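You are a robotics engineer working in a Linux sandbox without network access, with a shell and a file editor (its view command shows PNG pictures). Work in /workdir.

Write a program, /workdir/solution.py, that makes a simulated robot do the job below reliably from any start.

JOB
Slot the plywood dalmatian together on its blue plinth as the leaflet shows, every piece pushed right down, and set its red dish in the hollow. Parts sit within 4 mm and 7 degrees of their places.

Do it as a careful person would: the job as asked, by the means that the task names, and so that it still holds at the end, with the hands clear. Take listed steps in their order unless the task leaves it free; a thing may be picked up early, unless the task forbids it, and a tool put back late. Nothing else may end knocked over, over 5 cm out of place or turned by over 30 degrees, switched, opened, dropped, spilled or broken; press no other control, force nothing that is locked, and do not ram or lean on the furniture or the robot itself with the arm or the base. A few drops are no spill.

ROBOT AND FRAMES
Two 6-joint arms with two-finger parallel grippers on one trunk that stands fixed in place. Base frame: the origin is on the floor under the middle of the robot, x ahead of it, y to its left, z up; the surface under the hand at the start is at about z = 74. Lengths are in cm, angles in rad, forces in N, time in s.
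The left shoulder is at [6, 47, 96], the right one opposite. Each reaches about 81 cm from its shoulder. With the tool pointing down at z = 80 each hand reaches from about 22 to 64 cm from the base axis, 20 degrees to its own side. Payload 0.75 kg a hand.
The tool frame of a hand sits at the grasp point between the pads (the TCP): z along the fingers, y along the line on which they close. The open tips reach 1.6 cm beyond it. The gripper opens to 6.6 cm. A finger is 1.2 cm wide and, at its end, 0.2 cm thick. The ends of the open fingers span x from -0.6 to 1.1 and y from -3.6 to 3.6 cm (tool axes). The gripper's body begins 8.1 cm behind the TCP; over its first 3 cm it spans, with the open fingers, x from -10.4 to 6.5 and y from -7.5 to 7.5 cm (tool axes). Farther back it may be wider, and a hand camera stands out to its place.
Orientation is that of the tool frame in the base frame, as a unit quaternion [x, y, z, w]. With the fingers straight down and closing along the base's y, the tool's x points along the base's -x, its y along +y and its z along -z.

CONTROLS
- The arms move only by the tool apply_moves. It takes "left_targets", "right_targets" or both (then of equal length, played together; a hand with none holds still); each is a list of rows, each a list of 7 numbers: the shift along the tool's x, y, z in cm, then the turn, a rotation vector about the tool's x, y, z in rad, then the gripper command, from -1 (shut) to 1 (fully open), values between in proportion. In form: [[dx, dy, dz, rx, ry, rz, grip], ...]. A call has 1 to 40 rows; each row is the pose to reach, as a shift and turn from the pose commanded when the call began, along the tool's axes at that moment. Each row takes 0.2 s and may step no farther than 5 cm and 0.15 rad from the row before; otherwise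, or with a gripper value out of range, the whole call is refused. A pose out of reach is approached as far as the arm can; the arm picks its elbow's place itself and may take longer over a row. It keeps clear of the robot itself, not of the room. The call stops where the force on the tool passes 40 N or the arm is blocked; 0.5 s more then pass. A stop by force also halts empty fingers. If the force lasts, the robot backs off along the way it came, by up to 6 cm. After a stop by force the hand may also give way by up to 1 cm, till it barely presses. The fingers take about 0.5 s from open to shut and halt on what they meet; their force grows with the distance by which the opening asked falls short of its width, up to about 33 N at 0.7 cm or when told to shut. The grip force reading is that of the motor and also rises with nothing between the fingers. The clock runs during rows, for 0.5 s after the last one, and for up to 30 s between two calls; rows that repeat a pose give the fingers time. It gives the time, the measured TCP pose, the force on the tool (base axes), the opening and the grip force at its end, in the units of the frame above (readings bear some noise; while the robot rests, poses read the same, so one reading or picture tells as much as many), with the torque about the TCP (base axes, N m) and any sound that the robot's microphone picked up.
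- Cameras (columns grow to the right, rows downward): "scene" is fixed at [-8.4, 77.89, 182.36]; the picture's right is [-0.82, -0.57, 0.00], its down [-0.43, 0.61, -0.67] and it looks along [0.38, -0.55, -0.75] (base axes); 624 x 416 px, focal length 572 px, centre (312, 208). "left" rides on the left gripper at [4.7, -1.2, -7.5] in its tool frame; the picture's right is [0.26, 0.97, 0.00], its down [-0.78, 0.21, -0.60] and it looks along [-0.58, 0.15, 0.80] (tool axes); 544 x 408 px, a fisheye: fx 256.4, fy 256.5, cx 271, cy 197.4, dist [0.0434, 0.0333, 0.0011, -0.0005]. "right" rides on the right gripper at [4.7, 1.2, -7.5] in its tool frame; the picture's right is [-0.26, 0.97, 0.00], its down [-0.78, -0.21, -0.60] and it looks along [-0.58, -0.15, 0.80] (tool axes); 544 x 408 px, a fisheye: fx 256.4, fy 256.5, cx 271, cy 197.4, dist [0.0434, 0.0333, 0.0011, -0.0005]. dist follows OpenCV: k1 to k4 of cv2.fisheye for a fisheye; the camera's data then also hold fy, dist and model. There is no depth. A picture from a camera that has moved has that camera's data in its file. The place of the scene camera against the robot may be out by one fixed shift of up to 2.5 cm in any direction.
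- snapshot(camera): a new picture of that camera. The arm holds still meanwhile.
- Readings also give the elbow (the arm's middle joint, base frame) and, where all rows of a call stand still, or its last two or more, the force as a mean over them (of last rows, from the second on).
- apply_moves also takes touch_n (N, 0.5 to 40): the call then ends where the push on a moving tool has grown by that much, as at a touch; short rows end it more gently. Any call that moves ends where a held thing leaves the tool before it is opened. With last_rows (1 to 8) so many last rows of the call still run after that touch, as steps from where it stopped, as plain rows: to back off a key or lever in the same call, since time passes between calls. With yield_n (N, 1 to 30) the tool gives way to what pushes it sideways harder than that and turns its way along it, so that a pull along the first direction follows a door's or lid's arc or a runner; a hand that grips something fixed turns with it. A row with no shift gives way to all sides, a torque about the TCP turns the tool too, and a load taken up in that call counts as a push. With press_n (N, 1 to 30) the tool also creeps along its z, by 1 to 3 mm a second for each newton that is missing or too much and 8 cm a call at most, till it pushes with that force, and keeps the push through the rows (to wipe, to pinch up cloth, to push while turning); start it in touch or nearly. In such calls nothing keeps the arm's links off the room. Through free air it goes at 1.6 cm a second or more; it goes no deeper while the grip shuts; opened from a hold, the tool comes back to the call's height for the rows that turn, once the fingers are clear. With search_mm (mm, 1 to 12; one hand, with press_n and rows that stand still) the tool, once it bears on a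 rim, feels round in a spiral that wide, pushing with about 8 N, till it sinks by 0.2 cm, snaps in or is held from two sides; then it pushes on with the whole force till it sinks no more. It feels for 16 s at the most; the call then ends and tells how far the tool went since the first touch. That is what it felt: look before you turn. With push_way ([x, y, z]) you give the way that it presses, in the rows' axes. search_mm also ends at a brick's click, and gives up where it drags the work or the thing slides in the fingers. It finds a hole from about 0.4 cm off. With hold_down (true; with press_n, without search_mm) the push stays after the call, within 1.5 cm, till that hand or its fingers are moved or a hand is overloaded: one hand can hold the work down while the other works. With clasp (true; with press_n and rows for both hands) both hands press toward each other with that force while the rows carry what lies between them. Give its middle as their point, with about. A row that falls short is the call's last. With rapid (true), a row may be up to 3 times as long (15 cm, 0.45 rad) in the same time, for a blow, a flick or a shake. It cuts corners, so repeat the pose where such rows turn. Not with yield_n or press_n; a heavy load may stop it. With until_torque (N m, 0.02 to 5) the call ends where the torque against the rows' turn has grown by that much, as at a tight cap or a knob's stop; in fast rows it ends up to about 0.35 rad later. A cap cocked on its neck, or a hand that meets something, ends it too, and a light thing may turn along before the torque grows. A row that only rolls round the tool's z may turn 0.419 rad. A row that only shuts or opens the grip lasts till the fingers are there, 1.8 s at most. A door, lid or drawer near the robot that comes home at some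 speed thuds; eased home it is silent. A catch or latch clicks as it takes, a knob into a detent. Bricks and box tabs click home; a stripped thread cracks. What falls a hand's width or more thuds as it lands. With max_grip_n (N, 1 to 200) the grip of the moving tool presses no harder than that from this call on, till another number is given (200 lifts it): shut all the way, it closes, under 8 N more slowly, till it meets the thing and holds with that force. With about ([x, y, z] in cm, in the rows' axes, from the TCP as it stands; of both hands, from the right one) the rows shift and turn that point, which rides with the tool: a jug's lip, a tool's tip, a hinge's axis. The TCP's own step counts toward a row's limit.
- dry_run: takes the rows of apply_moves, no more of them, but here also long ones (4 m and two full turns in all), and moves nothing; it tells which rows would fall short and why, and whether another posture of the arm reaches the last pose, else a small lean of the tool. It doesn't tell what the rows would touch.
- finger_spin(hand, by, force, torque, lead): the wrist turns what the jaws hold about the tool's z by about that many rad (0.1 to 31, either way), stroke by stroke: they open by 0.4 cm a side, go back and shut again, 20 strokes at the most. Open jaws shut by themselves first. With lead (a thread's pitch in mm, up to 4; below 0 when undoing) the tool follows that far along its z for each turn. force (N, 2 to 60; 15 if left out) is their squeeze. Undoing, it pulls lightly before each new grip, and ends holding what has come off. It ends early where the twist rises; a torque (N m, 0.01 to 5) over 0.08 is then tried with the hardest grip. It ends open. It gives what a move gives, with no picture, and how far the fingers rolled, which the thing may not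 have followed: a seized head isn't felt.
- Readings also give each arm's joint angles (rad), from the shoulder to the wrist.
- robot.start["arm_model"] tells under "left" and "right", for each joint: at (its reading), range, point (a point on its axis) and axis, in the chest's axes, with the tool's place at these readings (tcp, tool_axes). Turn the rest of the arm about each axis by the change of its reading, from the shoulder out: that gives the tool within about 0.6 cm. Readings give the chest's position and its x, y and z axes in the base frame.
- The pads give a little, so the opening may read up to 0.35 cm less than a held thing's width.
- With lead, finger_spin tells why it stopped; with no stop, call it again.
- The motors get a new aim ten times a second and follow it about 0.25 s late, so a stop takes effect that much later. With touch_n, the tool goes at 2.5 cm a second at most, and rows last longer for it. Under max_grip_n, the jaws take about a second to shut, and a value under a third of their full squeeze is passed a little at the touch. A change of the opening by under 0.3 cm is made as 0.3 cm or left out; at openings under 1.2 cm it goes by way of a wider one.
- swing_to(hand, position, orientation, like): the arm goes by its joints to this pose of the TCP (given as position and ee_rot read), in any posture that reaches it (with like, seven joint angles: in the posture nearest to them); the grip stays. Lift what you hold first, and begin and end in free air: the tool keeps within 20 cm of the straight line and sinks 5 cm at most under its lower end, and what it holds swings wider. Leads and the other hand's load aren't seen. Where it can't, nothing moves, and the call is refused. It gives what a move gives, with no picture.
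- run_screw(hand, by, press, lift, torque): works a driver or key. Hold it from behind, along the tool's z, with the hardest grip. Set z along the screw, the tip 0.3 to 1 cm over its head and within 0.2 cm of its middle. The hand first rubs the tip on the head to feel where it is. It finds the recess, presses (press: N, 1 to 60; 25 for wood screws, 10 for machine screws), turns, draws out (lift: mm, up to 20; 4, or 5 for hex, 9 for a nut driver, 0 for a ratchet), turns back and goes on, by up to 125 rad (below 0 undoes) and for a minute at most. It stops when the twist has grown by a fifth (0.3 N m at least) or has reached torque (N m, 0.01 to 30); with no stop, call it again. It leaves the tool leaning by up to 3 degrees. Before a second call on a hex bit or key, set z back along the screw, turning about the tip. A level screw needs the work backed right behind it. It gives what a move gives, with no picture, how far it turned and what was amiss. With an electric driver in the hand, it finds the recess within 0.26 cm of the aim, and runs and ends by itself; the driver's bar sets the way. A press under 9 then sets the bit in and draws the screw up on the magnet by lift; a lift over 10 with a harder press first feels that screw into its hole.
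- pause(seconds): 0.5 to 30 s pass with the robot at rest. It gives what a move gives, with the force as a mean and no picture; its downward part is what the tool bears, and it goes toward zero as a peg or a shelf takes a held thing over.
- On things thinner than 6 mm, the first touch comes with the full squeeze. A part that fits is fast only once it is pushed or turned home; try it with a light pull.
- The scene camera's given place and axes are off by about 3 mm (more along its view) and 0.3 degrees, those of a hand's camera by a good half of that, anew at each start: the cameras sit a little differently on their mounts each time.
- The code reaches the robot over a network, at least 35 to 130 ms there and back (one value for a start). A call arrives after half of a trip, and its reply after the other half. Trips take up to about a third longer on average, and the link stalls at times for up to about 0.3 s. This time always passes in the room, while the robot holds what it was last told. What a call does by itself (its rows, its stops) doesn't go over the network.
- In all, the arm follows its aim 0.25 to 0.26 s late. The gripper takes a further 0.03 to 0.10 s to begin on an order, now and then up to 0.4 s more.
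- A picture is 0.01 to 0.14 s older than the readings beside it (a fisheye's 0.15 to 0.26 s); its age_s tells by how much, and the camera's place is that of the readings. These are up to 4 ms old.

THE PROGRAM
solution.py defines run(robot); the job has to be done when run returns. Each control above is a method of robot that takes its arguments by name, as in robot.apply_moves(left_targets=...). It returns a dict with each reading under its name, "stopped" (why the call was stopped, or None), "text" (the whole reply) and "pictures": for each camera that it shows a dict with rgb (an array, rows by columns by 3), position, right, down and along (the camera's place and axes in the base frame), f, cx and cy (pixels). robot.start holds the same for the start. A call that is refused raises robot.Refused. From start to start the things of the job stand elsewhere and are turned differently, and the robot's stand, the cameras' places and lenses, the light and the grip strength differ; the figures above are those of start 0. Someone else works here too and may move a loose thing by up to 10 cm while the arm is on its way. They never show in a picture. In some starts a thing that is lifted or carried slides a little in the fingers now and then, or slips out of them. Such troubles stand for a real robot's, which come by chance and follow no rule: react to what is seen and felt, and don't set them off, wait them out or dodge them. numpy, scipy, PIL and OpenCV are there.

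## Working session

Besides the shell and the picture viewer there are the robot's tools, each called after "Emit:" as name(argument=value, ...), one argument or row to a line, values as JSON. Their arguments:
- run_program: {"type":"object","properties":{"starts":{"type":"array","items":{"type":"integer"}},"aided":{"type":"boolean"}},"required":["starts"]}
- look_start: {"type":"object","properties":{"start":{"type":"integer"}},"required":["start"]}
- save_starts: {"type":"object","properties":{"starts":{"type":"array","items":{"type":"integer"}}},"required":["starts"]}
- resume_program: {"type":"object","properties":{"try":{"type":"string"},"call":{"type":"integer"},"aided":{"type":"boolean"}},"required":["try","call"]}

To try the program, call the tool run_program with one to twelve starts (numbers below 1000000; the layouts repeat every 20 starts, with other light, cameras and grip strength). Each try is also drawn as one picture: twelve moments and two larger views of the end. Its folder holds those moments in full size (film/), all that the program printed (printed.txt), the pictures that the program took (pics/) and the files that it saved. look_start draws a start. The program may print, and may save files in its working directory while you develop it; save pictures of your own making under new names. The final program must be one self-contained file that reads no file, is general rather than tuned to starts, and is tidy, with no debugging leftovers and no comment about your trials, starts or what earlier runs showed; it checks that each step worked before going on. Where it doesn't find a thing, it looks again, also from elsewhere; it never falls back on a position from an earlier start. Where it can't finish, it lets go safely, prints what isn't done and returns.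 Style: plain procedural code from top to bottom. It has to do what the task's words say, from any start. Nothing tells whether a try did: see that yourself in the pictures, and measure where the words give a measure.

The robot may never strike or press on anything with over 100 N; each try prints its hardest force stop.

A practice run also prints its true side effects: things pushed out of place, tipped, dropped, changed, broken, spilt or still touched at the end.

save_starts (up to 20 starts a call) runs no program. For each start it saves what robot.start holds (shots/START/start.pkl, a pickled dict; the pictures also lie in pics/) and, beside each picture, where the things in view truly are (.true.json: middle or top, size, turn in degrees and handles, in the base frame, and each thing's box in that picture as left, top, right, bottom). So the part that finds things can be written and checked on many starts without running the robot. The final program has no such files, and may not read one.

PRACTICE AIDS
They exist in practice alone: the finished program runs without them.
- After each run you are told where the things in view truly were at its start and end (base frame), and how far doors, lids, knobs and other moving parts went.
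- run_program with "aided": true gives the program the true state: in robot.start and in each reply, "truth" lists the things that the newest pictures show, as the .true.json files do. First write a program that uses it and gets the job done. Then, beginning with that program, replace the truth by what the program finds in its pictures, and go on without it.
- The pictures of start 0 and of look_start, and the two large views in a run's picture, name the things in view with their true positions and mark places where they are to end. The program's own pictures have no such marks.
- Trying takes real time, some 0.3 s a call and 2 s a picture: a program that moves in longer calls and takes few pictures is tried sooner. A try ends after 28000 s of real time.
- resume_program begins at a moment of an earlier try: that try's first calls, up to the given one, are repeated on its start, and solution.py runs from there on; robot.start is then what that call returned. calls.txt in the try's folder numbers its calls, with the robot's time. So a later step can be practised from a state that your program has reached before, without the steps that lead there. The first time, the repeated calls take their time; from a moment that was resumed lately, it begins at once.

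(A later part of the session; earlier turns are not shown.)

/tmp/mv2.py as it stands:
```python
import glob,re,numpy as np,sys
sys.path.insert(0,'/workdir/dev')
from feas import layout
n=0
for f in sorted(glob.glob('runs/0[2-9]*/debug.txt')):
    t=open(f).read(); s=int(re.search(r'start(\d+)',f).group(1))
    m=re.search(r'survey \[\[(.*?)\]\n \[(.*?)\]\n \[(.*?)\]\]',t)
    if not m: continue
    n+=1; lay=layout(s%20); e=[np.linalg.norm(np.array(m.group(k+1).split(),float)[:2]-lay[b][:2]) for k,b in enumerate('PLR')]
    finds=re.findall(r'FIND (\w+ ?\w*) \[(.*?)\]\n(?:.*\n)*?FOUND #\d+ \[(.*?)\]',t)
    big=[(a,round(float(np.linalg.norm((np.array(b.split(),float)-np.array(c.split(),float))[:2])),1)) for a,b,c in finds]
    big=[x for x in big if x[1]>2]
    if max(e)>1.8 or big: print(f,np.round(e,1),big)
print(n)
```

```bash
cd /workdir/dev; cat p3_parts.py; cat p2_arm.py; cat t11.py; cat mk.sh; python3 /tmp/mv2.py 2>&1 | tail -40
```

```text
# ---------------------------------------------------------------- the kit

def pairs(text):
    return [tuple(float(x) for x in pair.split(',')) for pair in text.split()]


def mirrored(text):
    """A symmetric outline from its right half."""
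    half = pairs(text)
    return half + [(-u, v) for u, v in reversed(half) if u > 0]


def slot(u, mouth, floor):
    """A chamfered slot in an outline that runs anticlockwise."""
    s = np.sign(floor - mouth)
    return [(u - 0.36 * s, mouth), (u - 0.215 * s, mouth + 0.28 * s), (u - 0.215 * s, floor),
            (u + 0.215 * s, floor), (u + 0.215 * s, mouth + 0.28 * s), (u + 0.36 * s, mouth)]


def spots(text, colour='spot'):
    """Ellipses, each given by its middle, its two radii and the angle of the first."""
    return [(circle(0, 0, 1) * (a, b) @ turn('z', angle)[:2, :2].T + (u, v), colour)
            for u, v, a, b, angle in pairs(text)]


def plywood(outline, face='white', marks=()):
    return make_shape(outline, 0.4, face, 'cut', marks)


def dish_shape():
    """A round slab with the rim drawn on it, over a slightly wider foot."""
    top = make_shape(circle(0, 0, 2.15, 32), 2.4, 'dish rim', 'dish', [(circle(0, 0, 1.85, 32), 'dish')], faces=1)
    foot = make_shape(circle(0, 0, 2.28, 32), 0.8, 'dish', 'dish', faces=1)
    return dict(top, feet=[(foot, -0.8)], points=np.r_[top['points'], foot['points'] - (0, 0, 1.6)],
                ways=np.r_[top['ways'], foot['ways']])


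SHAPES = {
    'front legs': plywood(mirrored(
        '.95,6.75 1.12,6.65 1.2,6.45 1.2,2.25 .96,1.97 .9,1.83 .9,1.15 1.25,1.15 1.25,.31 1.45,0 2.44,0 2.65,.31 '
        '2.65,1.15 3,1.15 3,1.75 2.86,2.04 2.6,2.28 2.6,7.5 2.7,8 2.7,9.62 2.64,10 2.37,10.5 1.96,10.81 1.41,10.95 '
        '.36,10.95 .215,10.67 .215,9.15'),
        marks=spots('1.9,3.57,.28,.34,166 -1.89,5.15,.33,.39,12 1.69,7.75,.33,.39,122 -1.5,9.13,.42,.49,105')),
    'hind legs': plywood(mirrored(
        '.41,6.75 .61,6.56 .77,5.94 1.06,5.38 1.34,5.09 1.7,4.78 1.7,2.3 1.4,2.01 1.3,1.85 1.3,1.15 1.7,1.15 1.7,.31 '
        '1.9,0 2.9,0 3.1,.31 3.1,1.15 3.5,1.15 3.5,1.74 3.42,1.97 3.28,2.11 2.9,2.3 2.9,5.63 3.06,6.07 3.22,6.73 '
        '3.29,7.57 3.23,8.38 3.02,9.14 2.71,9.73 2.21,10.19 2.09,10.47 1.95,10.66 1.66,10.87 1.31,10.95 .36,10.95 '
        '.215,10.67 .215,9.15'),
        marks=spots('-2.29,3.75,.29,.34,101 2,6.75,.42,.49,9 -2,8.13,.5,.59,170 1.4,9.54,.33,.39,51')),
    'backbone': plywood(
        pairs('-11,6.4 -10.62,2.37 -9.45,0') + slot(-6, 0, 2) + slot(7.2, 0, 2) + pairs('10.8,0 10.98,2.85 10.78,3')
        + slot(9.4, 3, 1.6) + pairs('7.87,3 7.6,3.9 7.4,4')
        + [p for u in (5, 2.8, 0.6, -1.6, -3.8) for p in slot(u, 4, 2)] + pairs('-5.8,4 -6.54,6.2 -6.7,6.4')
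        + slot(-8.4, 6.4, 5),
        marks=spots('-.54,1,.41,.49,63 3.86,1,.41,.49,175 8.35,1.22,.33,.38,129 -4.92,1.2,.41,.49,131 '
                    '-9.21,2,.5,.59,42 1.66,2.6,.33,.39,29 -2.73,2.8,.33,.39,99 6.06,2.82,.33,.39,138 '
                    '-7.42,4.4,.41,.49,97')),
    'large rib': plywood(mirrored(
        '.215,3 .215,.28 .36,0 1.19,0 1.63,.07 2.05,.24 2.35,.46 2.69,.9 2.86,1.35 2.9,1.66 2.9,4.2 2.86,4.63 '
        '2.68,5.14 2.4,5.49 2.05,5.77 1.61,5.95 1.21,6'),
        marks=spots('-1.49,1.61,.33,.39,106 1.8,2.41,.5,.59,144 -.2,4,.25,.29,45 -1.7,4.2,.55,.64,58 1.2,5,.38,.44,7')),
    'small rib': plywood(mirrored(
        '.215,1.8 .215,.28 .36,0 1.2,.02 1.56,.15 1.74,.29 1.99,.62 2.1,1 2.1,3.3 2.04,3.68 1.81,4.06 1.46,4.31 '
        '1.15,4.4'),
        marks=spots('-1.2,1.41,.37,.44,175 1.09,3.01,.46,.54,164 -.8,3.6,.25,.29,89')),
    'collar': plywood(mirrored(
        '.215,1.2 .215,.28 .36,0 1.2,0 1.78,.17 2,.4 2.17,.72 2.3,1.2 2.3,3.93 2.15,4.49 1.98,4.75 1.71,4.96 1.3,5.1 '
        '.36,5.1 .215,4.82 .215,3.9'), 'red', spots('1.4,2.58,.3,.3,0 -1.4,2.58,.3,.3,0', 'stud')),
    'rump': plywood(mirrored(
        '.215,1.8 .215,.28 .36,0 1.72,0 2.19,.16 2.46,.42 2.59,.74 2.59,2.47 2.47,2.94 1.56,5.08 1.34,5.33 1.07,5.46 '
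        '.73,5.5 .36,5.5 .215,5.22 .215,4.4'),
        marks=spots('1.59,1.02,.29,.34,99 -1.4,2.01,.5,.59,128 1.19,3.21,.33,.39,6')),
    'tail': plywood(
        pairs('-1.55,.15 -1.43,0') + slot(-0.47, 0, 1.25)
        + pairs('.95,0 1.09,.1 1.09,2 1.33,2.73 1.48,3.27 1.55,3.98 1.54,4.44 1.39,5.19 1.17,5.69 .77,6.38 .45,6.6 '
                '.24,6.59 .06,6.48 .02,6.27 .33,5.73 .52,5.25 .59,4.68 .5,3.98 .39,3.6 .15,3.1 -.31,2.5 -.63,2.2 '
                '-.93,2.01 -1.49,1.96 -1.55,1.78'),
        marks=spots('.63,3,.34,.4,73 1.04,4.58,.26,.3,166 .45,6.15,.42,.42,0')),
    'head': plywood(
        pairs('-3.83,4.43 -3.9,4.06 -3.89,3.27 -3.77,2.92 -3.51,2.66 -3.28,2.56 -2.9,2.53 -.95,2.53 -.62,2.32 -.49,2 '
              '-.49,0') + slot(1.92, 0, 1.4)
        + pairs('3.52,0 3.52,3.11 3.59,3.41 3.79,3.77 3.9,4.48 3.78,5.11 3.42,5.74 2.88,6.21 2.18,6.52')
        + slot(1.53, 6.58, 5) + pairs('.5,6.51 -.2,6.2 -.66,5.83 -1.12,5.14 -1.31,4.94 -1.51,4.85')
        + slot(-2.27, 4.84, 4.34) + pairs('-3.21,4.84 -3.46,4.78 -3.69,4.62'),
        marks=spots('1.01,1.64,.42,.5,20 -.88,3.34,.21,.25,120 2.92,3.63,.42,.5,97 -3.6,4.26,.45,.5,153 '
                    '.03,5.03,.32,.32,0')),
    'bone': plywood(mirrored(
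        '.215,1.4 .215,1 .36,.75 1.6,.75 1.65,.3 1.9,.06 2.25,0 2.6,.1 2.9,.4 3,.78 2.9,1.15 2.7,1.45 2.9,1.75 3,2.12 '
        '2.9,2.5 2.6,2.8 2.25,2.9 1.9,2.84 1.65,2.6 1.6,2.15'), 'tan'),
    'ears': plywood(mirrored(
        '.215,1.95 .215,1.07 .36,.8 1.26,.8 1.4,.67 1.68,.26 2,.02 2.6,0 2.79,.11 3,.43 3.13,.87 3.19,1.43 3.13,2.11 '
        '2.98,2.77 2.65,3.49 2.35,3.85 2.06,4.06 1.7,4.1 1.43,4.04 1.14,4.1'), 'black'),
    'dish': dish_shape(),
    'plinth': make_shape(
        rectangle(0, 0, 30, 13), 2.8, 'blue', 'blue side',
        [(rectangle(u, side * v, 0.68, 1.68), 'blue slot') for u, v in ((-6.4, 1.95), (6.8, 2.4)) for side in (1, -1)]
        + [(circle(-11.17, -3.29, 2.35, 32), 'hollow')], 0.3),
    'rack': make_shape(rectangle(0, 0, 24, 21), 2.4, 'wood', 'wood side', step=0.3)}

UPRIGHT = turn('x', 90)

# Each rack's pieces, with their places (u, v) on it.
RACKS = {
    'left rack': {'hind legs': (-7.2, 8.25), 'front legs': (1.0, 8.25), 'rump': (8.2, 8.25),
                  'large rib a': (-7.15, 0.75), 'small rib a': (0.85, 0.75), 'large rib b': (8.1, 0.75),
                  'ears': (-7.2, -6.75), 'large rib c': (1.05, -6.75), 'small rib b': (8.2, -6.75)},
    'right rack': {'backbone': (0.0, 8.25), 'head': (-6.2, 0.75), 'tail': (2.2, 0.75), 'collar': (8.45, 0.75),
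                   'bone': (-6.25, -6.75), 'dish': (5.0, -5.8)}}


def kind_of(name):
    return name[:-2] if 'rib' in name else name.split()[-1] if 'rack' in name else name


def racked(rack, name):
    """A piece's pose on its rack."""
    u, v = RACKS[rack][name]
    return pose((u, v, 1.2)) if name == 'dish' else pose((u, v, 0), UPRIGHT)


# The leaflet's steps. For each piece: its place (u, z) on the plinth and the pieces that it slots into.
STEPS = {
    'dish': (-11.17, 2.0, ()),
    'front legs': (-6.4, 0.25, ()),
    'hind legs': (6.8, 0.25, ()),
    'backbone': (-0.4, 7.4, ('front legs', 'hind legs')),
    'large rib a': (-4.2, 6.4, ('backbone',)),
    'large rib b': (-2.0, 6.4, ('backbone',)),
    'large rib c': (0.2, 6.4, ('backbone',)),
    'small rib a': (2.4, 7.6, ('backbone',)),
    'small rib b': (4.6, 7.6, ('backbone',)),
    'collar': (-8.8, 11.2, ('backbone',)),
    'rump': (9.0, 7.2, ('backbone',)),
    'tail': (9.47, 10.35, ('rump',)),
    'head': (-10.72, 13.7, ('collar',)),
    'bone': (-12.99, 16.64, ('head',)),
    'ears': (-9.19, 16.75, ('head',))}

# For each kind of piece: the points (u, v) that have to meet their slots, and the heights above its place at
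# which it can catch on a rim: first where the two slots' mouths meet, then where a mouth meets a slot's floor.
JOINTS = {
    'dish': ([(2, 0), (0, 2), (-2, 0), (0, -2)], [0.6]), 'front legs': ([(-1.95, 0), (1.95, 0)], [1.15]),
    'hind legs': ([(-2.4, 0), (2.4, 0)], [1.15]), 'backbone': ([(-6, 2), (7.2, 2)], [3.8, 2.0]),
    'large rib': ([(0, 3)], [5.0, 3.0, 2.0]), 'small rib': ([(0, 1.8)], [3.8, 2.0]),
    'collar': ([(0, 1.2)], [2.6, 1.4]), 'rump': ([(0, 1.8)], [3.2, 1.8]), 'tail': ([(-0.47, 1.25)], [2.35, 1.25]),
    'head': ([(1.92, 1.4)], [2.6, 1.4]), 'bone': ([(0, 1.4)], [1.15, 0.65]), 'ears': ([(0, 1.95)], [2.73, 1.58])}
LENGTHWISE = ('backbone', 'tail', 'head')
ON_HEAD = ('bone', 'ears')
HOLLOW_V = -3.29

# Where the fingertips go on each kind of piece: (u, v, the way along u that the wrist leans).
GRIPS = {
    'front legs': [(0.3, 7.8, 1)], 'hind legs': [(0.3, 7.8, 1)], 'large rib': [(1.45, 4.05, 1)],
    'small rib': [(1.35, 2.6, 1)], 'collar': [(1.1, 2.7, 1)], 'rump': [(1.0, 3.1, 1)], 'ears': [(1.5, 2.1, 1)],
    'bone': [(2.0, 1.75, 1)], 'head': [(1.5, 3.7, -1), (2.1, 3.7, 1)], 'tail': [(1.2, 3.3, -1), (0.5, 3.3, 1)],
    'backbone': [(0.2, 1.9, -1), (-2.0, 1.9, -1), (-6.9, 4.0, -1), (-1.2, 1.9, 1), (3.2, 1.9, 1), (5.5, 1.9, 1)]}

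# The head's slots for the bone and the ears, and the grips that stay free once other pieces are slotted in.
HEAD_SLOTS = np.array([(-2.27, 4.34, 0), (1.53, 5.0, 0)])
LATE_GRIPS = {'head': [(2.9, 4.4, 1), (0.2, 4.2, -1)], 'front legs': [(1.8, 9.5, 1)], 'hind legs': [(2.1, 8.9, 1)]}
FINGERTIP = np.array([0.45, 0.0, 1.65])


def seated(name, way=1):
    """A piece's pose on the plinth; a piece that stands across the dog may face either way."""
    u, z = STEPS[name][:2]
    if name == 'dish':
        return pose((u, HOLLOW_V, z), turn('z', way))
    return pose((u, 0, z), UPRIGHT if name in LENGTHWISE else turn('z', 90 * way) @ UPRIGHT)


def joint_points(name):
    return np.array([(u, v, 0) for u, v in JOINTS[kind_of(name)][0]])


def joint_frame(name):
    return pose(joint_points(name).mean(0))


def hand_for(name):
    return 'left' if name in RACKS['left rack'] else 'right'


# ---------------------------------------------------------------- arm kinematics

SHOULDER = {'left': np.array([6.0, 47.0, 96.0]), 'right': np.array([6.0, -47.0, 96.0])}
SENSE = {'left': -1.0, 'right': 1.0}
UPPER_ARM = np.array([5.95, 0.0, 30.0])
UPPER_LENGTH = np.linalg.norm(UPPER_ARM)
FOREARM = 30.0
HAND = 19.98
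GREATEST_LEAN = 1.37
DOWN = np.diag([-1.0, 1.0, -1.0])
HAND_BALLS = np.array([(4.8, 0, -8, 1.2)] + [(x, side * y, z, radius) for side in (1, -1) for x, y, z, radius in [
    (0, 3.9, -1.7, 1.3), (0, 3.4, -4.7, 2.7), (0, 4.2, -8.5, 3.3), (-7.9, 2.6, -10.2, 2.2)]])


def chain(hand, q):
    """The tool's pose at these six joint angles, with each joint's point and axis."""
    R, p = np.eye(3), SHOULDER[hand]
    points, axes = [], []
    for angle, axis, link in zip(q, 'zyyzyz', [0, UPPER_ARM, (0, 0, FOREARM), 0, 0, (0, 0, HAND)]):
        way = np.array([0.0, 1.0, 0.0]) if axis == 'y' else np.array([0.0, 0.0, SENSE[hand]])
        points.append(p)
        axes.append(R @ way)
        R = R @ Rot.from_rotvec(way * angle).as_matrix()
        p = p + R @ (np.zeros(3) + link)
    return pose(p, R), np.array(points), np.array(axes)


def wrist_of(hand, T):
    """The wrist's place from the shoulder, for one pose of the tool or many."""
    return T[..., :3, 3] - HAND * T[..., :3, 2] - SHOULDER[hand]


def spare_stretch(hand, T):
    """How much farther the wrist could go, with the upper arm leaning no more than it may."""
    x, y, z = np.moveaxis(wrist_of(hand, T), -1, 0)
    out = np.hypot(x, y)
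    lean = np.minimum(np.arctan2(out, z), GREATEST_LEAN)
    return FOREARM - np.hypot(out - UPPER_LENGTH * np.sin(lean), z - UPPER_LENGTH * np.cos(lean))


def off_body(T):
    """The hand's distance from the robot's platform and from the feet of its arms."""
    x, y, z = np.moveaxis(T[..., :3, :] @ np.c_[HAND_BALLS[:, :3], np.ones(len(HAND_BALLS))].T, -2, 0)
    platform = np.maximum(x - 17.8, 0) ** 2 + np.maximum(z - 82.6, 0) ** 2
    feet = np.maximum(np.hypot(x - 6, np.abs(y) - 47) - 9.5, 0) ** 2 + np.maximum(z - 104, 0) ** 2
    return (np.sqrt(np.minimum(platform, feet)) - HAND_BALLS[:, 3]).min(-1)


def spare_room(hand, T):
    return np.minimum(spare_stretch(hand, T), 4 * (off_body(T) - 1.2))


def joints_for(hand, T):
    """Joint angles with the elbow up; a pose too far off gives those of the straight arm."""
    x, y, z = np.moveaxis(wrist_of(hand, T), -1, 0)
    offset = np.arctan2(UPPER_ARM[0], UPPER_ARM[2])
    cosine = (x * x + y * y + z * z - UPPER_LENGTH ** 2 - FOREARM ** 2) / (2 * UPPER_LENGTH * FOREARM)
    bend, swing = np.arccos(np.clip(cosine, -1, 1)), np.arctan2(y, x)
    lift = np.arctan2(np.hypot(x, y), z) - np.arctan2(FOREARM * np.sin(bend), UPPER_LENGTH + FOREARM * np.cos(bend))
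    a, b, c = np.moveaxis(T[..., :3, :3], (-2, -1), (0, 1))
    a, b = np.cos(swing) * a + np.sin(swing) * b, np.cos(swing) * b - np.sin(swing) * a
    a, c = np.cos(lift + bend) * a - np.sin(lift + bend) * c, np.cos(lift + bend) * c + np.sin(lift + bend) * a
    s = SENSE[hand]
    return np.stack([s * swing, lift - offset, bend + offset, s * np.arctan2(b[2], a[2]),
                     np.arccos(np.clip(c[2], -1, 1)), s * np.arctan2(c[1], -c[0])], -1)


def leaning(position, bearing, tilt):
    """A tool pose that points down, with the camera toward the bearing and the wrist tilted that way (degrees)."""
    return pose(position, turn('z', bearing - 180) @ turn('y', -tilt) @ DOWN)


def bearing_of(way):
    return np.degrees(np.arctan2(way[1], way[0]))

def STEP(name): DEBUG('#####',name,len(LOG)-1)
def main(robot):
    # (run, call, state before the trouble, state at the call, piece to inspect, last piece to set)
    for run_,call,before,name,last in [('038_start142',429,386,'small rib b','collar'),('038_start147',508,436,'rump','tail'),('039_start142',241,241,'backbone','large rib a')]:
        D=f'/workdir/runs/{run_}/'; L=pickle.load(open(D+'log.pkl','rb'))
        r=[x[1] for x in L[:call+1] if 'left_position' in x[1]][-1]
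        if np.abs(np.subtract(r['left_position']+r['right_position'],list(robot.start['left_position'])+list(robot.start['right_position']))).max()<0.3: break
    a,w,p=pickle.load(open(D+f'state_{call}.pkl','rb')); ARMS.update(a); PIECES.update(p)
    WORLD.update(pickle.load(open(D+f'state_{before}.pkl','rb'))[1]); WORLD['hand']=w['hand']
    WORLD['x'][24:]=w['x'][24:]; loosen('plinth',0.2,0.5)
    for h in HANDS: ARMS[h]['residue']=np.eye(4)
    for n in pieces_on('plinth'): PIECES[n].update(pose=PIECES[n]['seat'],amiss=False)
    note_readings(robot.start); LAST.update(robot.start); PIECES[name]['done']=False
    DEBUG('resume',run_)
    global undone
    order=list(STEPS); full=undone
    undone=lambda:[n for n in full() if order.index(n)<=order.index(last)]
    assemble(robot); review(robot)
    for hand in HANDS: park(robot,hand)
    DEBUG('DONE',undone())
cd /workdir/dev; cat p0_head.py p1_vision.py p2_arm.py p3_parts.py p4_motion.py p5_world.py p6_plan.py $(ls p7_*.py 2>/dev/null) p8_build.py tlog.py $1 > ../solution.py; python3 -m py_compile ../solution.py
0
```

```bash
cd /workdir/dev; cat p6_plan.py
```

```text
# ---------------------------------------------------------------- reach and room

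JOINT_RANGE = np.array([(-3, 3), (-1.7, 1.7), (0, 2.8), (-2.8, 2.8), (0.25, 2.1), (-2.9, 2.9)])
HAND_BOXES = [((2.8, -3.5, -11), (7.0, 3.5, -6.8)), ((-10.4, -7.5, -11.1), (6.5, 7.5, -8.1)),
              ((-5, -5, -25), (5, 5, -11))]
FINGER_BOXES = [((-0.25, -0.55, 0.9), (1.05, 0.55, 1.7)), ((-0.7, -1, -0.3), (1.35, 1, 0.9)),
                ((-1.3, -1.55, -1.7), (1.7, 1.55, -0.3)), ((-1.8, -2.1, -3.2), (2.1, 2.1, -1.7)),
                ((-2.8, -3.6, -8.1), (2.8, 3.6, -3.2))]
FOREARM_RADIUS = 4.5
OUT_OF_REACH = 300
CORNERS = np.array([(x, y, z) for x in (0, 1) for y in (0, 1) for z in (0, 1)])


def raised(T, cm):
    return pose((0, 0, cm)) @ T


def spare_reach(hand, T):
    """How much farther the arm could stretch at this pose, or these poses; negative if a joint can't do it."""
    q = joints_to(hand, T)
    spare = spare_room(hand, T @ inv(nudge(WORLD['x'][BLOCK[hand]][6:])))
    return np.where(((q > JOINT_RANGE[:, 0]) & (q < JOINT_RANGE[:, 1])).all(-1), spare, np.minimum(spare, 0) - 5)


def outer_points(kind):
    shape = SHAPES[kind]
    if kind in ('plinth', 'rack'):
        u, v = np.meshgrid(*np.linspace(shape['low'], shape['high'], 16).T[:2])
        return np.c_[u.ravel(), v.ravel(), np.full(u.size, shape['high'][2])]
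    line = along_outline(shape['outline'], 0.8)[0]
    return np.c_[line, np.full(len(line), 1.2 if kind == 'dish' else 0)]


OUTER_POINTS = {kind: outer_points(kind) for kind in SHAPES}


def cloud_of(placed):
    """Points on these (name, pose) pairs."""
    return np.concatenate([apply(T, OUTER_POINTS[kind_of(name)]) for name, T in placed] + [[(0, 0, -999)]])


def cloud_now():
    return cloud_of([(name, pose_of(name)) for name in things()])


def finger_boxes(opening):
    return [(np.add(low, (0, -opening / 2, 0)), np.add(high, (0, opening / 2, 0))) for low, high in FINGER_BOXES]


def distance(T, boxes, cloud):
    """The least distance from these boxes, given in the frame T, to the points."""
    low, high = np.array(boxes, float).transpose(1, 0, 2)
    points = apply(inv(T), cloud)[:, None]
    beyond = np.maximum(low - points, points - high)
    return (np.linalg.norm(np.maximum(beyond, 0), axis=2) + np.minimum(beyond.max(2), 0)).min()


def off_leaflet(points):
    return 0.9 * (WORLD['back'] - points[..., 0]) + 0.43 * (points[..., 2] - TABLE_Z)


def room(T, boxes, cloud):
    """The least distance from these boxes, given in the frame T, to the points, the table and the leaflet."""
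    corners = apply(T, np.concatenate([low + CORNERS * np.subtract(high, low) for low, high in boxes]))
    return min(distance(T, boxes, cloud), corners[:, 2].min() - TABLE_Z, off_leaflet(corners).min())


def arm_room(hand, T, cloud, boxes=()):
    """The room round the forearm, the hand's body and these further boxes, were the tool at T."""
    elbow, wrist = chain(hand, joints_for(hand, T))[1][2:4]
    along = np.clip((cloud - elbow) @ (wrist - elbow) / FOREARM ** 2, 0, 1)
    forearm = np.linalg.norm(cloud - elbow - along[:, None] * (wrist - elbow), axis=1).min() - FOREARM_RADIUS
    return min(forearm, room(T, HAND_BOXES + list(boxes), cloud))


def room_now(hand, T, cloud):
    """The room round the arm and what it holds, were the tool at T."""
    least = arm_room(hand, T, cloud, finger_boxes(max(ARMS[hand]['opening'], ARMS[hand]['grip'])))
    for name in pieces_on(hand):
        shape = SHAPES[kind_of(name)]
        least = min(least, room(T @ PIECES[name]['pose'], [(shape['low'], shape['high'])], cloud))
    return least


def shadowed(cloud):
    """The points and others straight below them: what a hand that comes from above has to keep clear of."""
    return np.concatenate([cloud - (0, 0, depth) for depth in np.arange(0, 22, 2)])


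def within_reach(hand, T):
    """The pose, drawn level toward the shoulder as far as the arm needs."""
    T = T.copy()
    for _ in range(60):
        if spare_stretch(hand, T) > 0.7:
            break
        T[:2, 3] -= 0.5 * unit(wrist_of(hand, T)[:2])
    return T


def leaned_in(hand, T):
    """The pose, leaned about the fingertips toward the shoulder by the few degrees that the arm may need."""
    tip = pose(apply(T, FINGERTIP))
    for _ in range(6):
        if min(spare_reach(hand, T), spare_reach(hand, raised(T, 4))) > 0.8:
            break
        axis = np.cross(unit(wrist_of(hand, T) * (1, 1, 0)), (0, 0, 1))
        T = tip @ nudge(np.r_[0, 0, 0, np.radians(axis)]) @ inv(tip) @ T
    return T


def clear_above(hand, T, cm):
    """The lowest pose, at least this far above T, that the arm reaches with room round the hand."""
    cloud = cloud_now()
    for height in cm + np.arange(12):
        above = within_reach(hand, raised(T, height))
        if arm_room(hand, above, cloud, finger_boxes(ARMS[hand]['grip'])) > -0.3:
            break
    return above


def straight(hand, A, B, step=2.0):
    """Joint readings along the straight line from one true pose of the tool to another."""
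    d = gap(A, B)
    n = int(max(np.linalg.norm(d[:3]) / step, np.linalg.norm(d[3:]) / 0.1)) + 1
    return [joints_to(hand, A @ nudge(d * k / n)) for k in range(1, n + 1)]


def go(robot, hand, T, step=2.0, **options):
    return follow(robot, hand, straight(hand, tool_now(hand), T, step), **options)


def travel(robot, hand, goal):
    """Goes up, across and down to the goal, as low as keeps the hand and its load clear of things."""
    start, cloud = tool_now(hand), cloud_now()
    ends = [(T[:2, 3], room_now(hand, T, cloud)) for T in (start, goal)]
    best = (np.inf, None)
    for rise in (0, 2, 4, 7, 10, 14, 18):
        A, B = (within_reach(hand, raised(T, max(start[2, 3], goal[2, 3]) + rise - T[2, 3])) for T in (start, goal))
        a, b = joints_to(hand, A), joints_to(hand, B)
        n = int(max(np.abs(b - a)[:3].max() / 0.06, np.abs(b - a).max() / 0.11)) + 1
        path = straight(hand, start, A) + list(np.linspace(a, b, n + 1)[1:]) + straight(hand, B, goal)
        path, lack = list(np.minimum(path, JOINT_RANGE[:, 1])), 0
        for q in path + list(np.add(path[1:], path[:-1]) / 2):
            T = true_tool(hand, q)
            wanted = min([2.5] + [there - 0.3 + 0.6 * np.linalg.norm(T[:2, 3] - at) for at, there in ends])
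            lack += max(wanted - room_now(hand, T, cloud), 0) ** 2
        best = min(best, (lack + rise / 50, path), key=lambda item: item[0])
        if lack < 0.05:
            break
    if best[0] > 1: DEBUG('TIGHT', hand, best[0], [round(float(e[1]), 1) for e in ends], len(LOG))
    arrived = follow(robot, hand, best[1])
    if arrived and np.linalg.norm(gap(goal, tool_now(hand))[:3]) > 1.2:
        go(robot, hand, goal)
    return np.linalg.norm(gap(goal, tool_now(hand))[:3]) < 1.5


def approach(robot, hand, T, near):
    """Travels to a pose unless the tool is already near it."""
    if np.linalg.norm(gap(T, tool_now(hand)) * (1, 1, 1, 8, 8, 8)) > near:
        travel(robot, hand, T)


def glide(robot, hand, T, points, hop=0.0, **options):
    """A short slow move that brings these points of the tool where they are with the tool at T.

    A slight turn is left as it is. With a hop the tool comes from that far above, so that its joints go on
    without turning back when it is lowered next.
    """
    now, pivot = tool_now(hand), pose(np.mean(points, 0))
    d = gap(now @ pivot, T @ pivot)
    allowed = 0.015 / np.ptp(points, axis=0).max(initial=2)
    d[3:] *= np.clip(1 - allowed / max(np.linalg.norm(d[3:]), 1e-9), 0, 1)
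    T = now @ pivot @ nudge(d) @ inv(pivot)
    path = straight(hand, now, raised(T, hop), 0.6 if hop else 0.25)
    return follow(robot, hand, path + (straight(hand, raised(T, hop), T, 0.25) if hop else []), **options)


def settle(robot, hand, T, points, tolerance, tries=4, **options):
    """Corrects until these points of the tool are within the tolerance of where they are with the tool at T."""
    for attempt in range(tries):
        miss = apply(T, points) - apply(tool_now(hand), points)
        blocked = miss[:, 2].max() < -0.4 and ARMS[hand]['force'][2] > 12
        if blocked or np.abs(miss * (1, 1, 0.4)).max() < tolerance * (1 + attempt / tries):
            return
        glide(robot, hand, T, points, **options)


# ---------------------------------------------------------------- choosing grips

def grips_for(name, table=GRIPS):
    """Poses of the tool in the piece's own axes, each with its tilt."""
    if name == 'dish':
        tools = [(leaning((0, 0, 0.35), bearing, tilt), tilt) for bearing in range(0, 360, 20) for tilt in (10, 20, 30)]
    else:
        grips = table[kind_of(name)]
        grips = grips if name in LENGTHWISE else grips + [(-u, v, -way) for u, v, way in grips]
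        tools = [(pose(rotation=UPRIGHT.T) @ leaning((u, 0, v), 90 - 90 * way, tilt), tilt)
                 for u, v, way in grips for tilt in range(5, 55, 5)]
    return [(T @ pose(-FINGERTIP), tilt) for T, tilt in tools]


def set_later(name):
    """Points on the pieces that stand on the plinth and come after this one in the leaflet."""
    return cloud_of([(other, pose_of(other)) for other in list(STEPS)[list(STEPS).index(name) + 1:] if is_set(other)])


def lift_clear(name, grip):
    """How far above its grip the hand has to be for the fingertips to clear the piece and those set later beside it."""
    top = 1.2 if name == 'dish' else SHAPES[kind_of(name)]['high'][1]
    tip = apply(grip, FINGERTIP)[2 if name == 'dish' else 1]
    later = set_later(name) - apply(pose_of(name) @ grip, FINGERTIP)
    return later[np.hypot(*later[:, :2].T) < 5, 2].max(initial=top - tip - 1.5) + 2.5


def ways_to_place(name):
    """The grips that suit both the rack and the dog so far, each with the piece's seat on the plinth."""
    hand, order = hand_for(name), list(STEPS)
    earlier = order[:order.index(name)]
    on_rack = cloud_of([(other, pose_of(other)) for other in things([hand + ' rack']) if other not in earlier + [name]])
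    on_dog = cloud_of([(other, seated(other)) for other in earlier] + [('plinth', np.eye(4))])
    around = cloud_of([(other, pose_of(other)) for other in things() if other not in (name, PIECES[name]['on'])])
    boxes = HAND_BOXES + FINGER_BOXES[3:]
    ways = []
    for grip, tilt in grips_for(name):
        T = pose_of(name) @ grip
        reach = min(spare_reach(hand, T), spare_reach(hand, raised(T, lift_clear(name, grip))))
        free = min(room(T, boxes, on_rack), distance(T, HAND_BOXES, cloud_of([(name, pose_of(name))])))
        finger_room = distance(T, finger_boxes(FULL_OPENING), shadowed(around)) if name == 'dish' else np.inf
        free = min(free, finger_room, 5 - 20 * abs(T[2, 1]))
        for way in range(0, 360, 20) if name == 'dish' else (1,) if name in LENGTHWISE else (1, -1):
            seat = seated(name, way)
            if free > 0.5 and reach > -1.5 and distance(seat @ grip, boxes, on_dog) > 0.5:
                ways.append({'grip': grip, 'seat': seat, 'tilt': tilt, 'reach': max(reach, 1 + reach / 3),
                             'room': finger_room})
    return ways


def regrip(name):
    """A grip on a set piece that the arm reaches clear of the pieces set after it, or None."""
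    hand, later, best = hand_for(name), shadowed(set_later(name)), (-0.3, None)
    others = np.r_[later, cloud_of([(other, pose_of(other)) for other in things() if other != name])]
    grips = [] if 'legs' in name and is_set('backbone') else [(PIECES[name]['grip'], 25)]
    for grip, tilt in grips + (grips_for(name, LATE_GRIPS) if name in LATE_GRIPS else []):
        T = pose_of(name) @ grip
        reach = spare_reach(hand, T)
        free = min(room(T, finger_boxes(clearing(name)), later), arm_room(hand, T, others), reach / 4, 0.6)
        if reach > 0:
            best = max(best, (free - abs(tilt - 25) / 100, grip), key=lambda item: item[0])
    return best[1]


def strain(name, way, plinth, spare=spare_reach):
    """How hard a way of placing the piece is for the arm, with the plinth at this pose or these poses."""
    reach = way['reach']
    for height in (0, JOINTS[kind_of(name)][1][0] + 1.2):
        reach = np.minimum(reach, spare(hand_for(name), plinth @ raised(way['seat'] @ way['grip'], height)))
    return (12 * np.exp(-np.maximum(reach, 0) / 2) + (OUT_OF_REACH - 20 * np.minimum(reach, 0)) * (reach < 0.5)
            + abs(way['tilt'] - 25) / 10 + 0.4 * max(15 - way['tilt'], 0) + 0.1 * abs(way['grip'][0, 3]))


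def best_way(name):
    """The grip and seat that the arm reaches with most ease and room, or None."""
    hand, plinth, best = hand_for(name), board_pose('plinth'), (OUT_OF_REACH, None)
    racks, dog = (cloud_of([(other, pose_of(other)) for other in things(boards) if other != name])
                  for boards in (RACKS, ['plinth']))
    ways = [(strain(name, way, plinth), way) for way in ways_to_place(name)]
    for cost, way in sorted(ways, key=lambda item: item[0]):
        if cost > best[0]:
            break
        free = min(way['room'], arm_room(hand, plinth @ way['seat'] @ way['grip'], racks),
                   arm_room(hand, pose_of(name) @ way['grip'], shadowed(dog)))
        if free > 0.3:
            best = min(best, (cost + 4 * max(2.5 - free, 0), way), key=lambda item: item[0])
    return best[1]
```

```bash
cd /workdir; cat /tmp/mv2.py; cat dev/t4.py dev/tlog.py; cat runs/047_start182/printed.txt | cut -c1-220 | head -80; sed -n 1,60p runs/047_start182/calls.txt | cut -c1-150
```

```text
import glob,re,numpy as np,sys
sys.path.insert(0,'/workdir/dev')
from feas import layout
n=0
for f in sorted(glob.glob('runs/0[2-9]*/debug.txt')):
    t=open(f).read(); s=int(re.search(r'start(\d+)',f).group(1))
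    m=re.search(r'survey \[\[(.*?)\]\n \[(.*?)\]\n \[(.*?)\]\]',t)
    if not m: continue
    n+=1; lay=layout(s%20); e=[np.linalg.norm(np.array(m.group(k+1).split(),float)[:2]-lay[b][:2]) for k,b in enumerate('PLR')]
    finds=re.findall(r'FIND (\w+ ?\w*) \[(.*?)\]\n(?:.*\n)*?FOUND #\d+ \[(.*?)\]',t)
    big=[(a,round(float(np.linalg.norm((np.array(b.split(),float)-np.array(c.split(),float))[:2])),1)) for a,b,c in finds]
    big=[x for x in big if x[1]>2]
    if max(e)>1.8 or big: print(f,np.round(e,1),big)
print(n)

CURRENT=[None]
def STEP(name):
    if CURRENT[0]!=name:
        CURRENT[0]=name
        pickle.dump((ARMS,WORLD,PIECES),open(f'state_{len(LOG)-1}.pkl','wb'))
        DEBUG('#####',name,len(LOG)-1)
main=build


import pickle, time, traceback
np.set_printoptions(precision=2,suppress=True,linewidth=200)
LOG=[]; OUT=open('debug.txt','w'); LAST={}; FITS=[]; FACES=[]
def DEBUG(*a):
    out=[]
    for x in a:
        if isinstance(x,dict) and 'picture' in x: out.append(f'#{len(LOG)-1}')
        elif isinstance(x,dict) and 'hits' in x:
            out.append(f"[{int(x['hits'].sum())}/{int(x['count'].sum())}]")
        elif isinstance(x,np.ndarray) and x.shape==(6,): out.append(str(x*[1,1,1,57.3,57.3,57.3]))
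        elif isinstance(x,float): out.append(f'{x:.2f}')
        else: out.append(str(x))
    print(*out,file=OUT,flush=True)
_fit=fit
def fit(view,camera,sigma,bodies,wanted,loose=(),search=True):
    r=_fit(view,camera,sigma,bodies,wanted,loose,search)
    names={id(s):n for n,s in SHAPES.items()}
    FITS.append(dict(i=len(LOG)-1,hand=view.get('hand'),pivot=view['pivot'],mount=ARMS[view['hand']]['mount'],opening=ARMS[view['hand']]['opening'],camera=camera,sigma=sigma,bodies=[(names[id(s)],T) for s,T in bodies],wanted=list(wanted),loose=list(loose),search=search,pixel=r.get('pixel'),hit=r.get('hit'),hits=r['hits'],count=r['count'],out=r['camera']))
    return r
def FORCE(h): return LAST[h+'_force']
def TRUTH(robot,name=None):
    r=robot.r.snapshot(camera='scene')
    return [(t['name'],t['centre'],t['yaw'],t['tilt']) for t in r.get('truth',[]) if name is None or t['name'].split()[-1] in name]
class Spy:
    def __init__(s,robot): s.r=robot; s.start=robot.start; s.Refused=robot.Refused; LOG.append(('start',dict(robot.start),{})); s.tag=''
    def __getattr__(s,name):
        f=getattr(s.r,name)
        def g(**kw):
            r=f(**kw); LOG.append(('snap '+s.tag if name=='snapshot' else name,dict(r),{h:ARMS[h]['command'].copy() for h in ARMS}))
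            if name!='snapshot': LAST.update(r)
            if name=='apply_moves':
                odd=[l for l in r['text'].split('\n') if ': [' not in l and 'width' not in l and 'grasp_force' not in l and 'clock' not in l and 'stops so far' not in l]
                if odd: DEBUG('NOTE',len(LOG)-1,r['stopped'],odd)
            return r
        return g
def run(robot):
    try: main(Spy(robot))
    except Exception: DEBUG(traceback.format_exc())
    finally: pickle.dump(LOG,open('log.pkl','wb')); pickle.dump(FITS,open('fits.pkl','wb')); pickle.dump(FACES,open('faces.pkl','wb'))
Not done: dish, front legs, hind legs, backbone, large rib a, large rib b, large rib c, small rib a, small rib b, collar, rump, tail, head, bone, ears
1 5.2 s apply_moves
2 8.6 s apply_moves
3 8.6 s snapshot
4 14.1 s apply_moves
5 14.1 s snapshot
6 18.2 s apply_moves
7 18.3 s snapshot
8 23.9 s apply_moves
9 24.0 s snapshot
10 29.6 s apply_moves
11 33.2 s apply_moves
12 33.3 s snapshot
13 38.8 s apply_moves
14 38.8 s snapshot
15 42.9 s apply_moves
16 43.0 s snapshot
17 48.2 s apply_moves
18 48.2 s snapshot
19 74.4 s apply_moves
20 83.5 s apply_moves
21 85.1 s apply_moves
22 85.1 s snapshot
23 87.4 s apply_moves
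24 88.5 s apply_moves
25 91.1 s apply_moves
26 92.3 s apply_moves
27 92.3 s snapshot
28 101.4 s apply_moves
29 102.2 s apply_moves
30 103.3 s apply_moves
31 103.4 s snapshot
32 108.2 s apply_moves
33 108.2 s snapshot
34 113.8 s apply_moves
35 113.8 s snapshot
36 120.4 s apply_moves
37 120.5 s snapshot
38 129.4 s apply_moves
39 129.5 s snapshot
40 132.8 s apply_moves
41 134.2 s apply_moves
42 135.6 s apply_moves
43 136.9 s apply_moves
44 138.7 s apply_moves
45 141.1 s apply_moves
46 141.2 s snapshot
47 148.8 s apply_moves
48 156.9 s apply_moves
49 157.0 s snapshot
50 159.7 s apply_moves
51 161.0 s apply_moves
52 162.4 s apply_moves
53 163.8 s apply_moves
54 165.6 s apply_moves
55 167.8 s apply_moves
56 167.9 s snapshot
57 174.8 s apply_moves
58 183.5 s apply_moves
59 185.5 s apply_moves
60 186.6 s apply_moves
```

```bash
cd /workdir/dev; cat p5_world.py
```

```text
# ---------------------------------------------------------------- where things are

# One Kalman filter holds each arm's joint and tool offsets and each board's x, y and yaw.
BLOCK = {'left': np.arange(0, 12), 'right': np.arange(12, 24), 'plinth': np.arange(24, 27),
         'left rack': np.arange(27, 30), 'right rack': np.arange(30, 33)}
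BOARDS = ('plinth', 'left rack', 'right rack')
ARM_SIGMA = np.r_[0.02, 0.025, 0.035, 0.05, 0.05, 0.04, spread(0.4, 0.6)]
BODY_SWAY = np.r_[0.15, 0.04, 0.02, np.radians([0.3, 0.1, 0.2])]
DOG_ADRIFT = np.r_[0.4, 0.4, 0.8, np.radians([2, 4, 2])]
MODEL_NOISE = spread(0.07, 0.15)


def start_world():
    WORLD.update(x=np.zeros(33), P=np.diag(np.r_[ARM_SIGMA, ARM_SIGMA, np.ones(9)] ** 2), known=set(),
                 front=0.0, back=np.inf, hand=None)
    PLAN.clear()
    PIECES.update({name: {'on': rack, 'pose': racked(rack, name), 'done': False, 'amiss': False, 'allowed': 0.6,
                          'tries': 0} for rack in RACKS for name in RACKS[rack]})
    for hand in HANDS:
        q = joints_for(hand, leaning((40, -15 * SENSE[hand], 85), 180, 0))
        update_world(lambda x: (true_tool(hand, q, x) - chain(hand, q)[0])[:3, 3], BLOCK[hand], np.eye(3) * 0.7 ** 2)


def true_tool(hand, q, x=None):
    offsets = (WORLD['x'] if x is None else x)[BLOCK[hand]]
    return chain(hand, q + offsets[:6])[0] @ nudge(offsets[6:])


def tool_now(hand):
    """The tool's true pose, including what the last picture showed beyond the model."""
    return true_tool(hand, ARMS[hand]['q']) @ ARMS[hand]['residue']


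def joints_to(hand, T):
    """The joint readings at which the tool truly has this pose."""
    offsets = WORLD['x'][BLOCK[hand]]
    return joints_for(hand, T @ inv(nudge(offsets[6:]) @ ARMS[hand]['residue'])) - offsets[:6]


def flat_pose(board, place):
    """The pose of a board that lies on the table at this place (x, y, yaw), or at these places."""
    x, y, yaw = np.moveaxis(place, -1, 0)
    T = np.zeros(x.shape + (4, 4)) + pose((0, 0, TABLE_Z + SHAPES[kind_of(board)]['high'][2]))
    T[..., 0, 3], T[..., 1, 3] = x, y
    T[..., 0, 0], T[..., 1, 1], T[..., 1, 0], T[..., 0, 1] = np.cos(yaw), np.cos(yaw), np.sin(yaw), -np.sin(yaw)
    return T


def board_pose(board, x=None):
    return flat_pose(board, (WORLD['x'] if x is None else x)[BLOCK[board]])


def pose_of(name):
    if name in BOARDS:
        return board_pose(name)
    on = PIECES[name]['on']
    return (tool_now(on) if on in HANDS else board_pose(on) if on in BOARDS else np.eye(4)) @ PIECES[name]['pose']


def pieces_on(holder):
    return [name for name, piece in PIECES.items() if piece['on'] == holder]


def is_set(name):
    return PIECES[name]['on'] == 'plinth'


def things(boards=BOARDS, hands=()):
    """The names of these boards and of the pieces on them and in these hands."""
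    return ([name for board in boards if board in WORLD['known'] for name in [board] + pieces_on(board)]
            + [name for hand in hands for name in pieces_on(hand)])


def bodies_of(names):
    return [(SHAPES[kind_of(name)], pose_of(name)) for name in names]


def slopes(function, x, columns):
    J = np.zeros((len(function(x)), len(x)))
    J[:, columns] = np.array([function(x + 1e-5 * np.eye(len(x))[k]) - function(x) for k in columns]).T / 1e-5
    return J


def update_world(error, columns, noise):
    """An iterated Kalman update toward error(x) = 0."""
    prior, P = WORLD['x'], WORLD['P']
    x = prior
    for _ in range(3):
        J = slopes(error, x, columns)
        S = J @ P @ J.T + noise
        news = -error(x) - J @ (prior - x)
        gain = P @ J.T @ np.linalg.inv(S)
        x, before = prior + gain @ news, x
        if np.abs(x - before).max() < 2e-3:
            break
    WORLD.update(x=x, P=P - gain @ S @ gain.T)


def loosen(board, cm, degrees, at=None):
    """Adds doubt to a board's pose, and sets it if it is given."""
    k = BLOCK[board]
    WORLD['P'][k, k] += np.array([cm, cm, np.radians(degrees)]) ** 2
    if at is not None:
        WORLD['x'][k] = at


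def take_view(robot, hand):
    arm = ARMS[hand]
    picture = robot.snapshot(camera=hand)['pictures'][hand]
    if 'mount' not in arm:
        arm['mount'] = inv(arm['read']) @ camera_pose(picture)
    return dict(make_view(picture, arm['mount'], arm['opening']), hand=hand, q=arm['q'])


def camera_now(hand):
    return tool_now(hand) @ ARMS[hand]['mount']


def share_found(result, members, least=25):
    return result['hits'][members].sum() / max(result['count'][members].sum(), least)


def with_load(name):
    """A piece and, if it stands on the backbone, all that is slotted into it and so leans with it."""
    if not is_set(name) or name == 'backbone' or not STEPS[name][2]:
        return [name]
    return [name] + [top for other in pieces_on('plinth') if name in STEPS[other][2] for top in with_load(other)]


def loose_group(names, name, T, play):
    return T @ joint_frame(name), [names.index(other) for other in with_load(name)], play


def register(view, board, slack=None, camera=None):
    """Fits a board with its pieces to a view and learns from it. Gives the fit, or None if they aren't there.

    slack: for some pieces, how far each may be off its pose on the board. One piece may be missing altogether,
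    and the dog may have come out of the plinth.
    """
    hand, names = view['hand'], things(hands=[view['hand']])
    wanted = [names.index(name) for name in things([board])]
    columns = np.r_[BLOCK[hand], BLOCK[board]]

    def tool_on_board(x):
        return inv(board_pose(board, x)) @ true_tool(hand, view['q'], x)

    expected = tool_on_board(WORLD['x'])
    J = slopes(lambda x: gap(expected, tool_on_board(x)), WORLD['x'], columns)
    sigma = 1.5 * np.sqrt(np.diag(J @ WORLD['P'] @ J.T)) + spread(0.2, 0.6)
    dog = [names.index(name) for name in pieces_on(board) if board == 'plinth' and STEPS[name][2]]
    loose = [(board_pose(board) @ pose((0, 0, 9)), dog, BODY_SWAY)] if dog else []
    loose += [loose_group(names, name, pose_of(name), slack[name]) for name in STEPS if name in (slack or ())]
    legs = [names.index(name) for name in pieces_on(board) if 'legs' in name]
    adrift = [(board_pose(board) @ pose((0, 0, 3)), legs + dog, DOG_ADRIFT)]
    fits, near = [], camera is not None or sigma[:3].max() < 0.5
    tries = [(False, 1, [])] * int(near) + [(True, 1, [])] + [(True, 1, adrift)] * bool(dog) + [(True, 1.6, [])]
    for search, wider, extra in tries:
        result = fit(view, camera_now(hand) if camera is None else camera, sigma * wider, bodies_of(names), wanted,
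                     extra + loose, search)
        fits.append((2 * result['hits'].sum() - result['count'].sum() - 15 * wider - 40 * len(extra), result))
        if extra: DEBUG('  ADRIFT?', view, [(round(s), round(share_found(r, wanted[:1]), 2)) for s, r in fits], [gap(pose_of(names[k]), result['bodies'][k][1])[:3] for k in legs])
        if share_found(result, wanted) > 0.7 and result['hits'][wanted[0]] > 0.5 * result['count'][wanted[0]] - 5:
            break
    result = max(fits, key=lambda item: item[0])[1]
    worst = max(wanted[1:], key=lambda k: result['count'][k] - 2 * result['hits'][k], default=None)
    if max(share_found(result, wanted, 50), share_found(result, [k for k in wanted if k != worst], 100)) < 0.58:
        return None
    seen = inv(board_pose(board)) @ result['camera'] @ inv(ARMS[hand]['mount'])
    result.update(names=names, board=board_pose(board))
    update_world(lambda x: gap(seen, tool_on_board(x)), columns, result['doubt'][:6, :6] + np.diag(MODEL_NOISE ** 2))
    ARMS[hand]['residue'] = inv(tool_on_board(WORLD['x'])) @ seen
    return result


# ---------------------------------------------------------------- finding the boards

MAP_X, MAP_Y = np.arange(5, 90, 0.5), np.arange(-70, 70, 0.5)


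def colour_masks(rgb):
    """Blue, wood, mat and red pixels, after taking out the colour cast that the mat shows.

    Where a colour's strongest channel is overexposed, the other two have to tell it.
    """
    soft = cv2.GaussianBlur(rgb.astype(np.float32), (0, 0), 1.2)
    log, glaring = np.log(soft + 8), soft > 225
    warm, cool = log[..., 0] - log[..., 1], log[..., 2] - log[..., 1]
    pale_blue, pale_wood = glaring[..., 2] & (warm < -0.12), glaring[..., 0] & (cool < -0.2) & (cool > -0.5)
    mat = (warm < -0.17) & (cool < 0.08) & ~pale_blue
    if mat.sum() > 3000:
        warm = warm - np.clip(np.median(warm[mat]) + 0.4, -0.1, 0.1)
        cool = cool - np.clip(np.median(cool[mat]) + 0.15, -0.1, 0.1)
    return {'plinth': (cool - warm > 0.4) & (cool > 0.13) | pale_blue,
            'rack': (warm > 0.1) & (warm < 0.6) & (cool < -0.22) | pale_wood,
            'mat': (warm < -0.2) & (cool < 0.05) & ~pale_blue, 'dish': warm > 0.7}


def map_points(z):
    return np.stack(np.meshgrid(MAP_X, MAP_Y, z, indexing='ij'), -1)[:, :, 0]


def from_above(view, camera, image, z):
    """An image of the view laid on the level z; not a number where the view doesn't show it."""
    pixels = to_pixels(view['picture'], apply(inv(camera), map_points(z)))
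    return np.where(read_at(view['free'].astype(np.float32), pixels) > 0.9,
                    read_at(image.astype(np.float32), pixels), np.nan)


def likely_places(view, board):
    """Poses (x, y, yaw) of the board at the patch of its colour and size, each way round."""
    kind = kind_of(board)
    masks = colour_masks(view['picture']['rgb'])
    other = masks['mat'] | masks['rack' if kind == 'plinth' else 'plinth']
    evidence = from_above(view, camera_now(view['hand']), masks[kind] * 1.2 - other * 0.8 - 0.2, TABLE_Z + 2)
    evidence = np.nan_to_num(evidence).astype(np.float32)
    if kind == 'rack':
        evidence[:, MAP_Y * SENSE[board.split()[0]] > 12] = 0
    half = SHAPES[kind]['high'][:2]
    offsets = np.stack(np.mgrid[-42:43, -42:43], -1) * 0.5
    best = (0.35 * 16 * half.prod(), None)
    for yaw in np.arange(0, 180, 3):
        beyond = (np.abs(offsets @ turn('z', yaw)[:2, :2]) - half).max(-1)
        score = (cv2.filter2D(evidence, -1, (beyond < 0).astype(np.float32))
                 - cv2.filter2D(np.maximum(evidence, 0), -1, ((beyond > 0.8) & (beyond < 3)).astype(np.float32)))
        i, j = np.unravel_index(score.argmax(), score.shape)
        best = max(best, (score[i, j], (MAP_X[i], MAP_Y[j], yaw)), key=lambda item: item[0])
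    if best[1] is None:
        return []
    x, y, yaw = best[1]
    return [np.array([x, y, np.radians(yaw + extra)]) for extra in np.arange(0, 360, 180 if kind == 'plinth' else 90)]


def detect(view, board):
    """Looks for a board anywhere in the view. Tells whether it was found beyond doubt."""
    camera, tries = camera_now(view['hand']), []
    for place in likely_places(view, board):
        T = flat_pose(board, place)
        pixels = to_pixels(view['picture'], apply(inv(camera) @ T, OUTER_POINTS[kind_of(board)]))
        if read_at(view['free'].astype(np.float32), pixels[None]).mean() < 0.8:
            return False
        bodies = [(SHAPES[kind_of(board)], T)]
        bodies += [(SHAPES[kind_of(name)], T @ PIECES[name]['pose']) for name in pieces_on(board)]
        result = fit(dict(view, pivot=inv(camera) @ T), camera, spread(1.2, 3.5), bodies, range(len(bodies)))
        as_before = board in WORLD['known'] and np.cos(place[2] - WORLD['x'][BLOCK[board]][2]) > 0.75
        tries.append((2 * result['hits'].sum() - result['count'].sum() + 25 * as_before, place, result))
    tries.sort(key=lambda item: -item[0])
    if not tries:
        return False
    score, place, result = tries[0]
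    if score < max(50, tries[1][0] + 20) or np.trace(result['doubt'][:3, :3]) > 0.7 ** 2:
        return False
    before = WORLD['x'].copy(), WORLD['P'].copy(), set(WORLD['known'])
    loosen(board, 5, 12, place)
    WORLD['known'].add(board)
    if register(view, board, camera=result['camera']) is None:
        WORLD['x'], WORLD['P'], WORLD['known'] = before
        return False
    return True


def spot_dish(view):
    """Looks for the dish, level or leaning, at each red patch of the view and keeps how it stands.

    Tells whether it was found.
    """
    camera, best = camera_now(view['hand']), (0.55, None)
    others = bodies_of([name for name in things() if name != 'dish'])
    red = colour_masks(view['picture']['rgb'])['dish'] & view['free']
    sizes, middles = cv2.connectedComponentsWithStats(red.astype(np.uint8))[2:]
    rays = to_rays(view['picture'], middles[1:][sizes[1:, cv2.CC_STAT_AREA] > 200]) @ camera[:3, :3].T
    guesses = [(1.2, 0, 0), (3.8, 0, 0)] + [(z, way, 25) for z in (2.2, 4.5) for way in range(0, 360, 60)]
    for height, way, lean in guesses:
        for ray in rays[rays[:, 2] < -0.3]:
            T = pose(camera[:3, 3] + ray * (TABLE_Z + height - camera[2, 3]) / ray[2],
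                     turn('z', way) @ turn('y', lean) @ turn('z', -way))
            if best[0] > 0.75 or T[0, 3] > WORLD['back']:
                continue
            for cm, degrees in ((0.6, 5 + lean / 4), (0.3, 2 + lean / 6)):
                result = fit(view, camera, np.zeros(6), [(SHAPES['dish'], T)] + others, [0],
                             [(T, [0], spread(cm, (degrees, degrees, 0)))])
                T = result['bodies'][0][1]
            if share_found(result, [0], 40) > 0.4: DEBUG('   dish?', view, height, way, lean, share_found(result, [0], 40), result, T[:3, 3], T[:2, 2])
            best = max(best, (share_found(result, [0], 40) - lean / 500, T), key=lambda item: item[0])
    if best[1] is not None:
        PIECES['dish'].update(on='table', pose=best[1])
    return best[1] is not None


def find_table_ends(views):
    """The table's front edge and the leaflet's foot are where the mat between the racks begins and ends."""
    middle = np.mean([board_pose(rack)[:2, 3] for rack in RACKS], 0)
    lane = np.abs(MAP_Y - middle[1]) < 12
    points = map_points(TABLE_Z)[:, lane]
    seen, mat = np.zeros((2, len(MAP_X)))
    for view in views:
        camera = true_tool(view['hand'], view['q']) @ ARMS[view['hand']]['mount']
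        laid = from_above(view, camera, colour_masks(view['picture']['rgb'])['mat'], TABLE_Z)[:, lane]
        hidden = cast(camera[:3, 3], unit(points - camera[:3, 3]).reshape(-1, 3), bodies_of(things()))[2] >= 0
        laid[hidden.reshape(laid.shape)] = np.nan
        seen, mat = seen + np.isfinite(laid).sum(1), mat + np.nansum(laid, 1)
    score = np.r_[0, np.cumsum(2 * mat / (seen + 5) - 0.9 * seen / (seen + 5) - 0.1)]
    k = np.searchsorted(MAP_X, middle[0])
    WORLD['front'], WORLD['back'] = MAP_X[score[:k].argmin()], MAP_X[k + score[k:].argmax() - 1]
```

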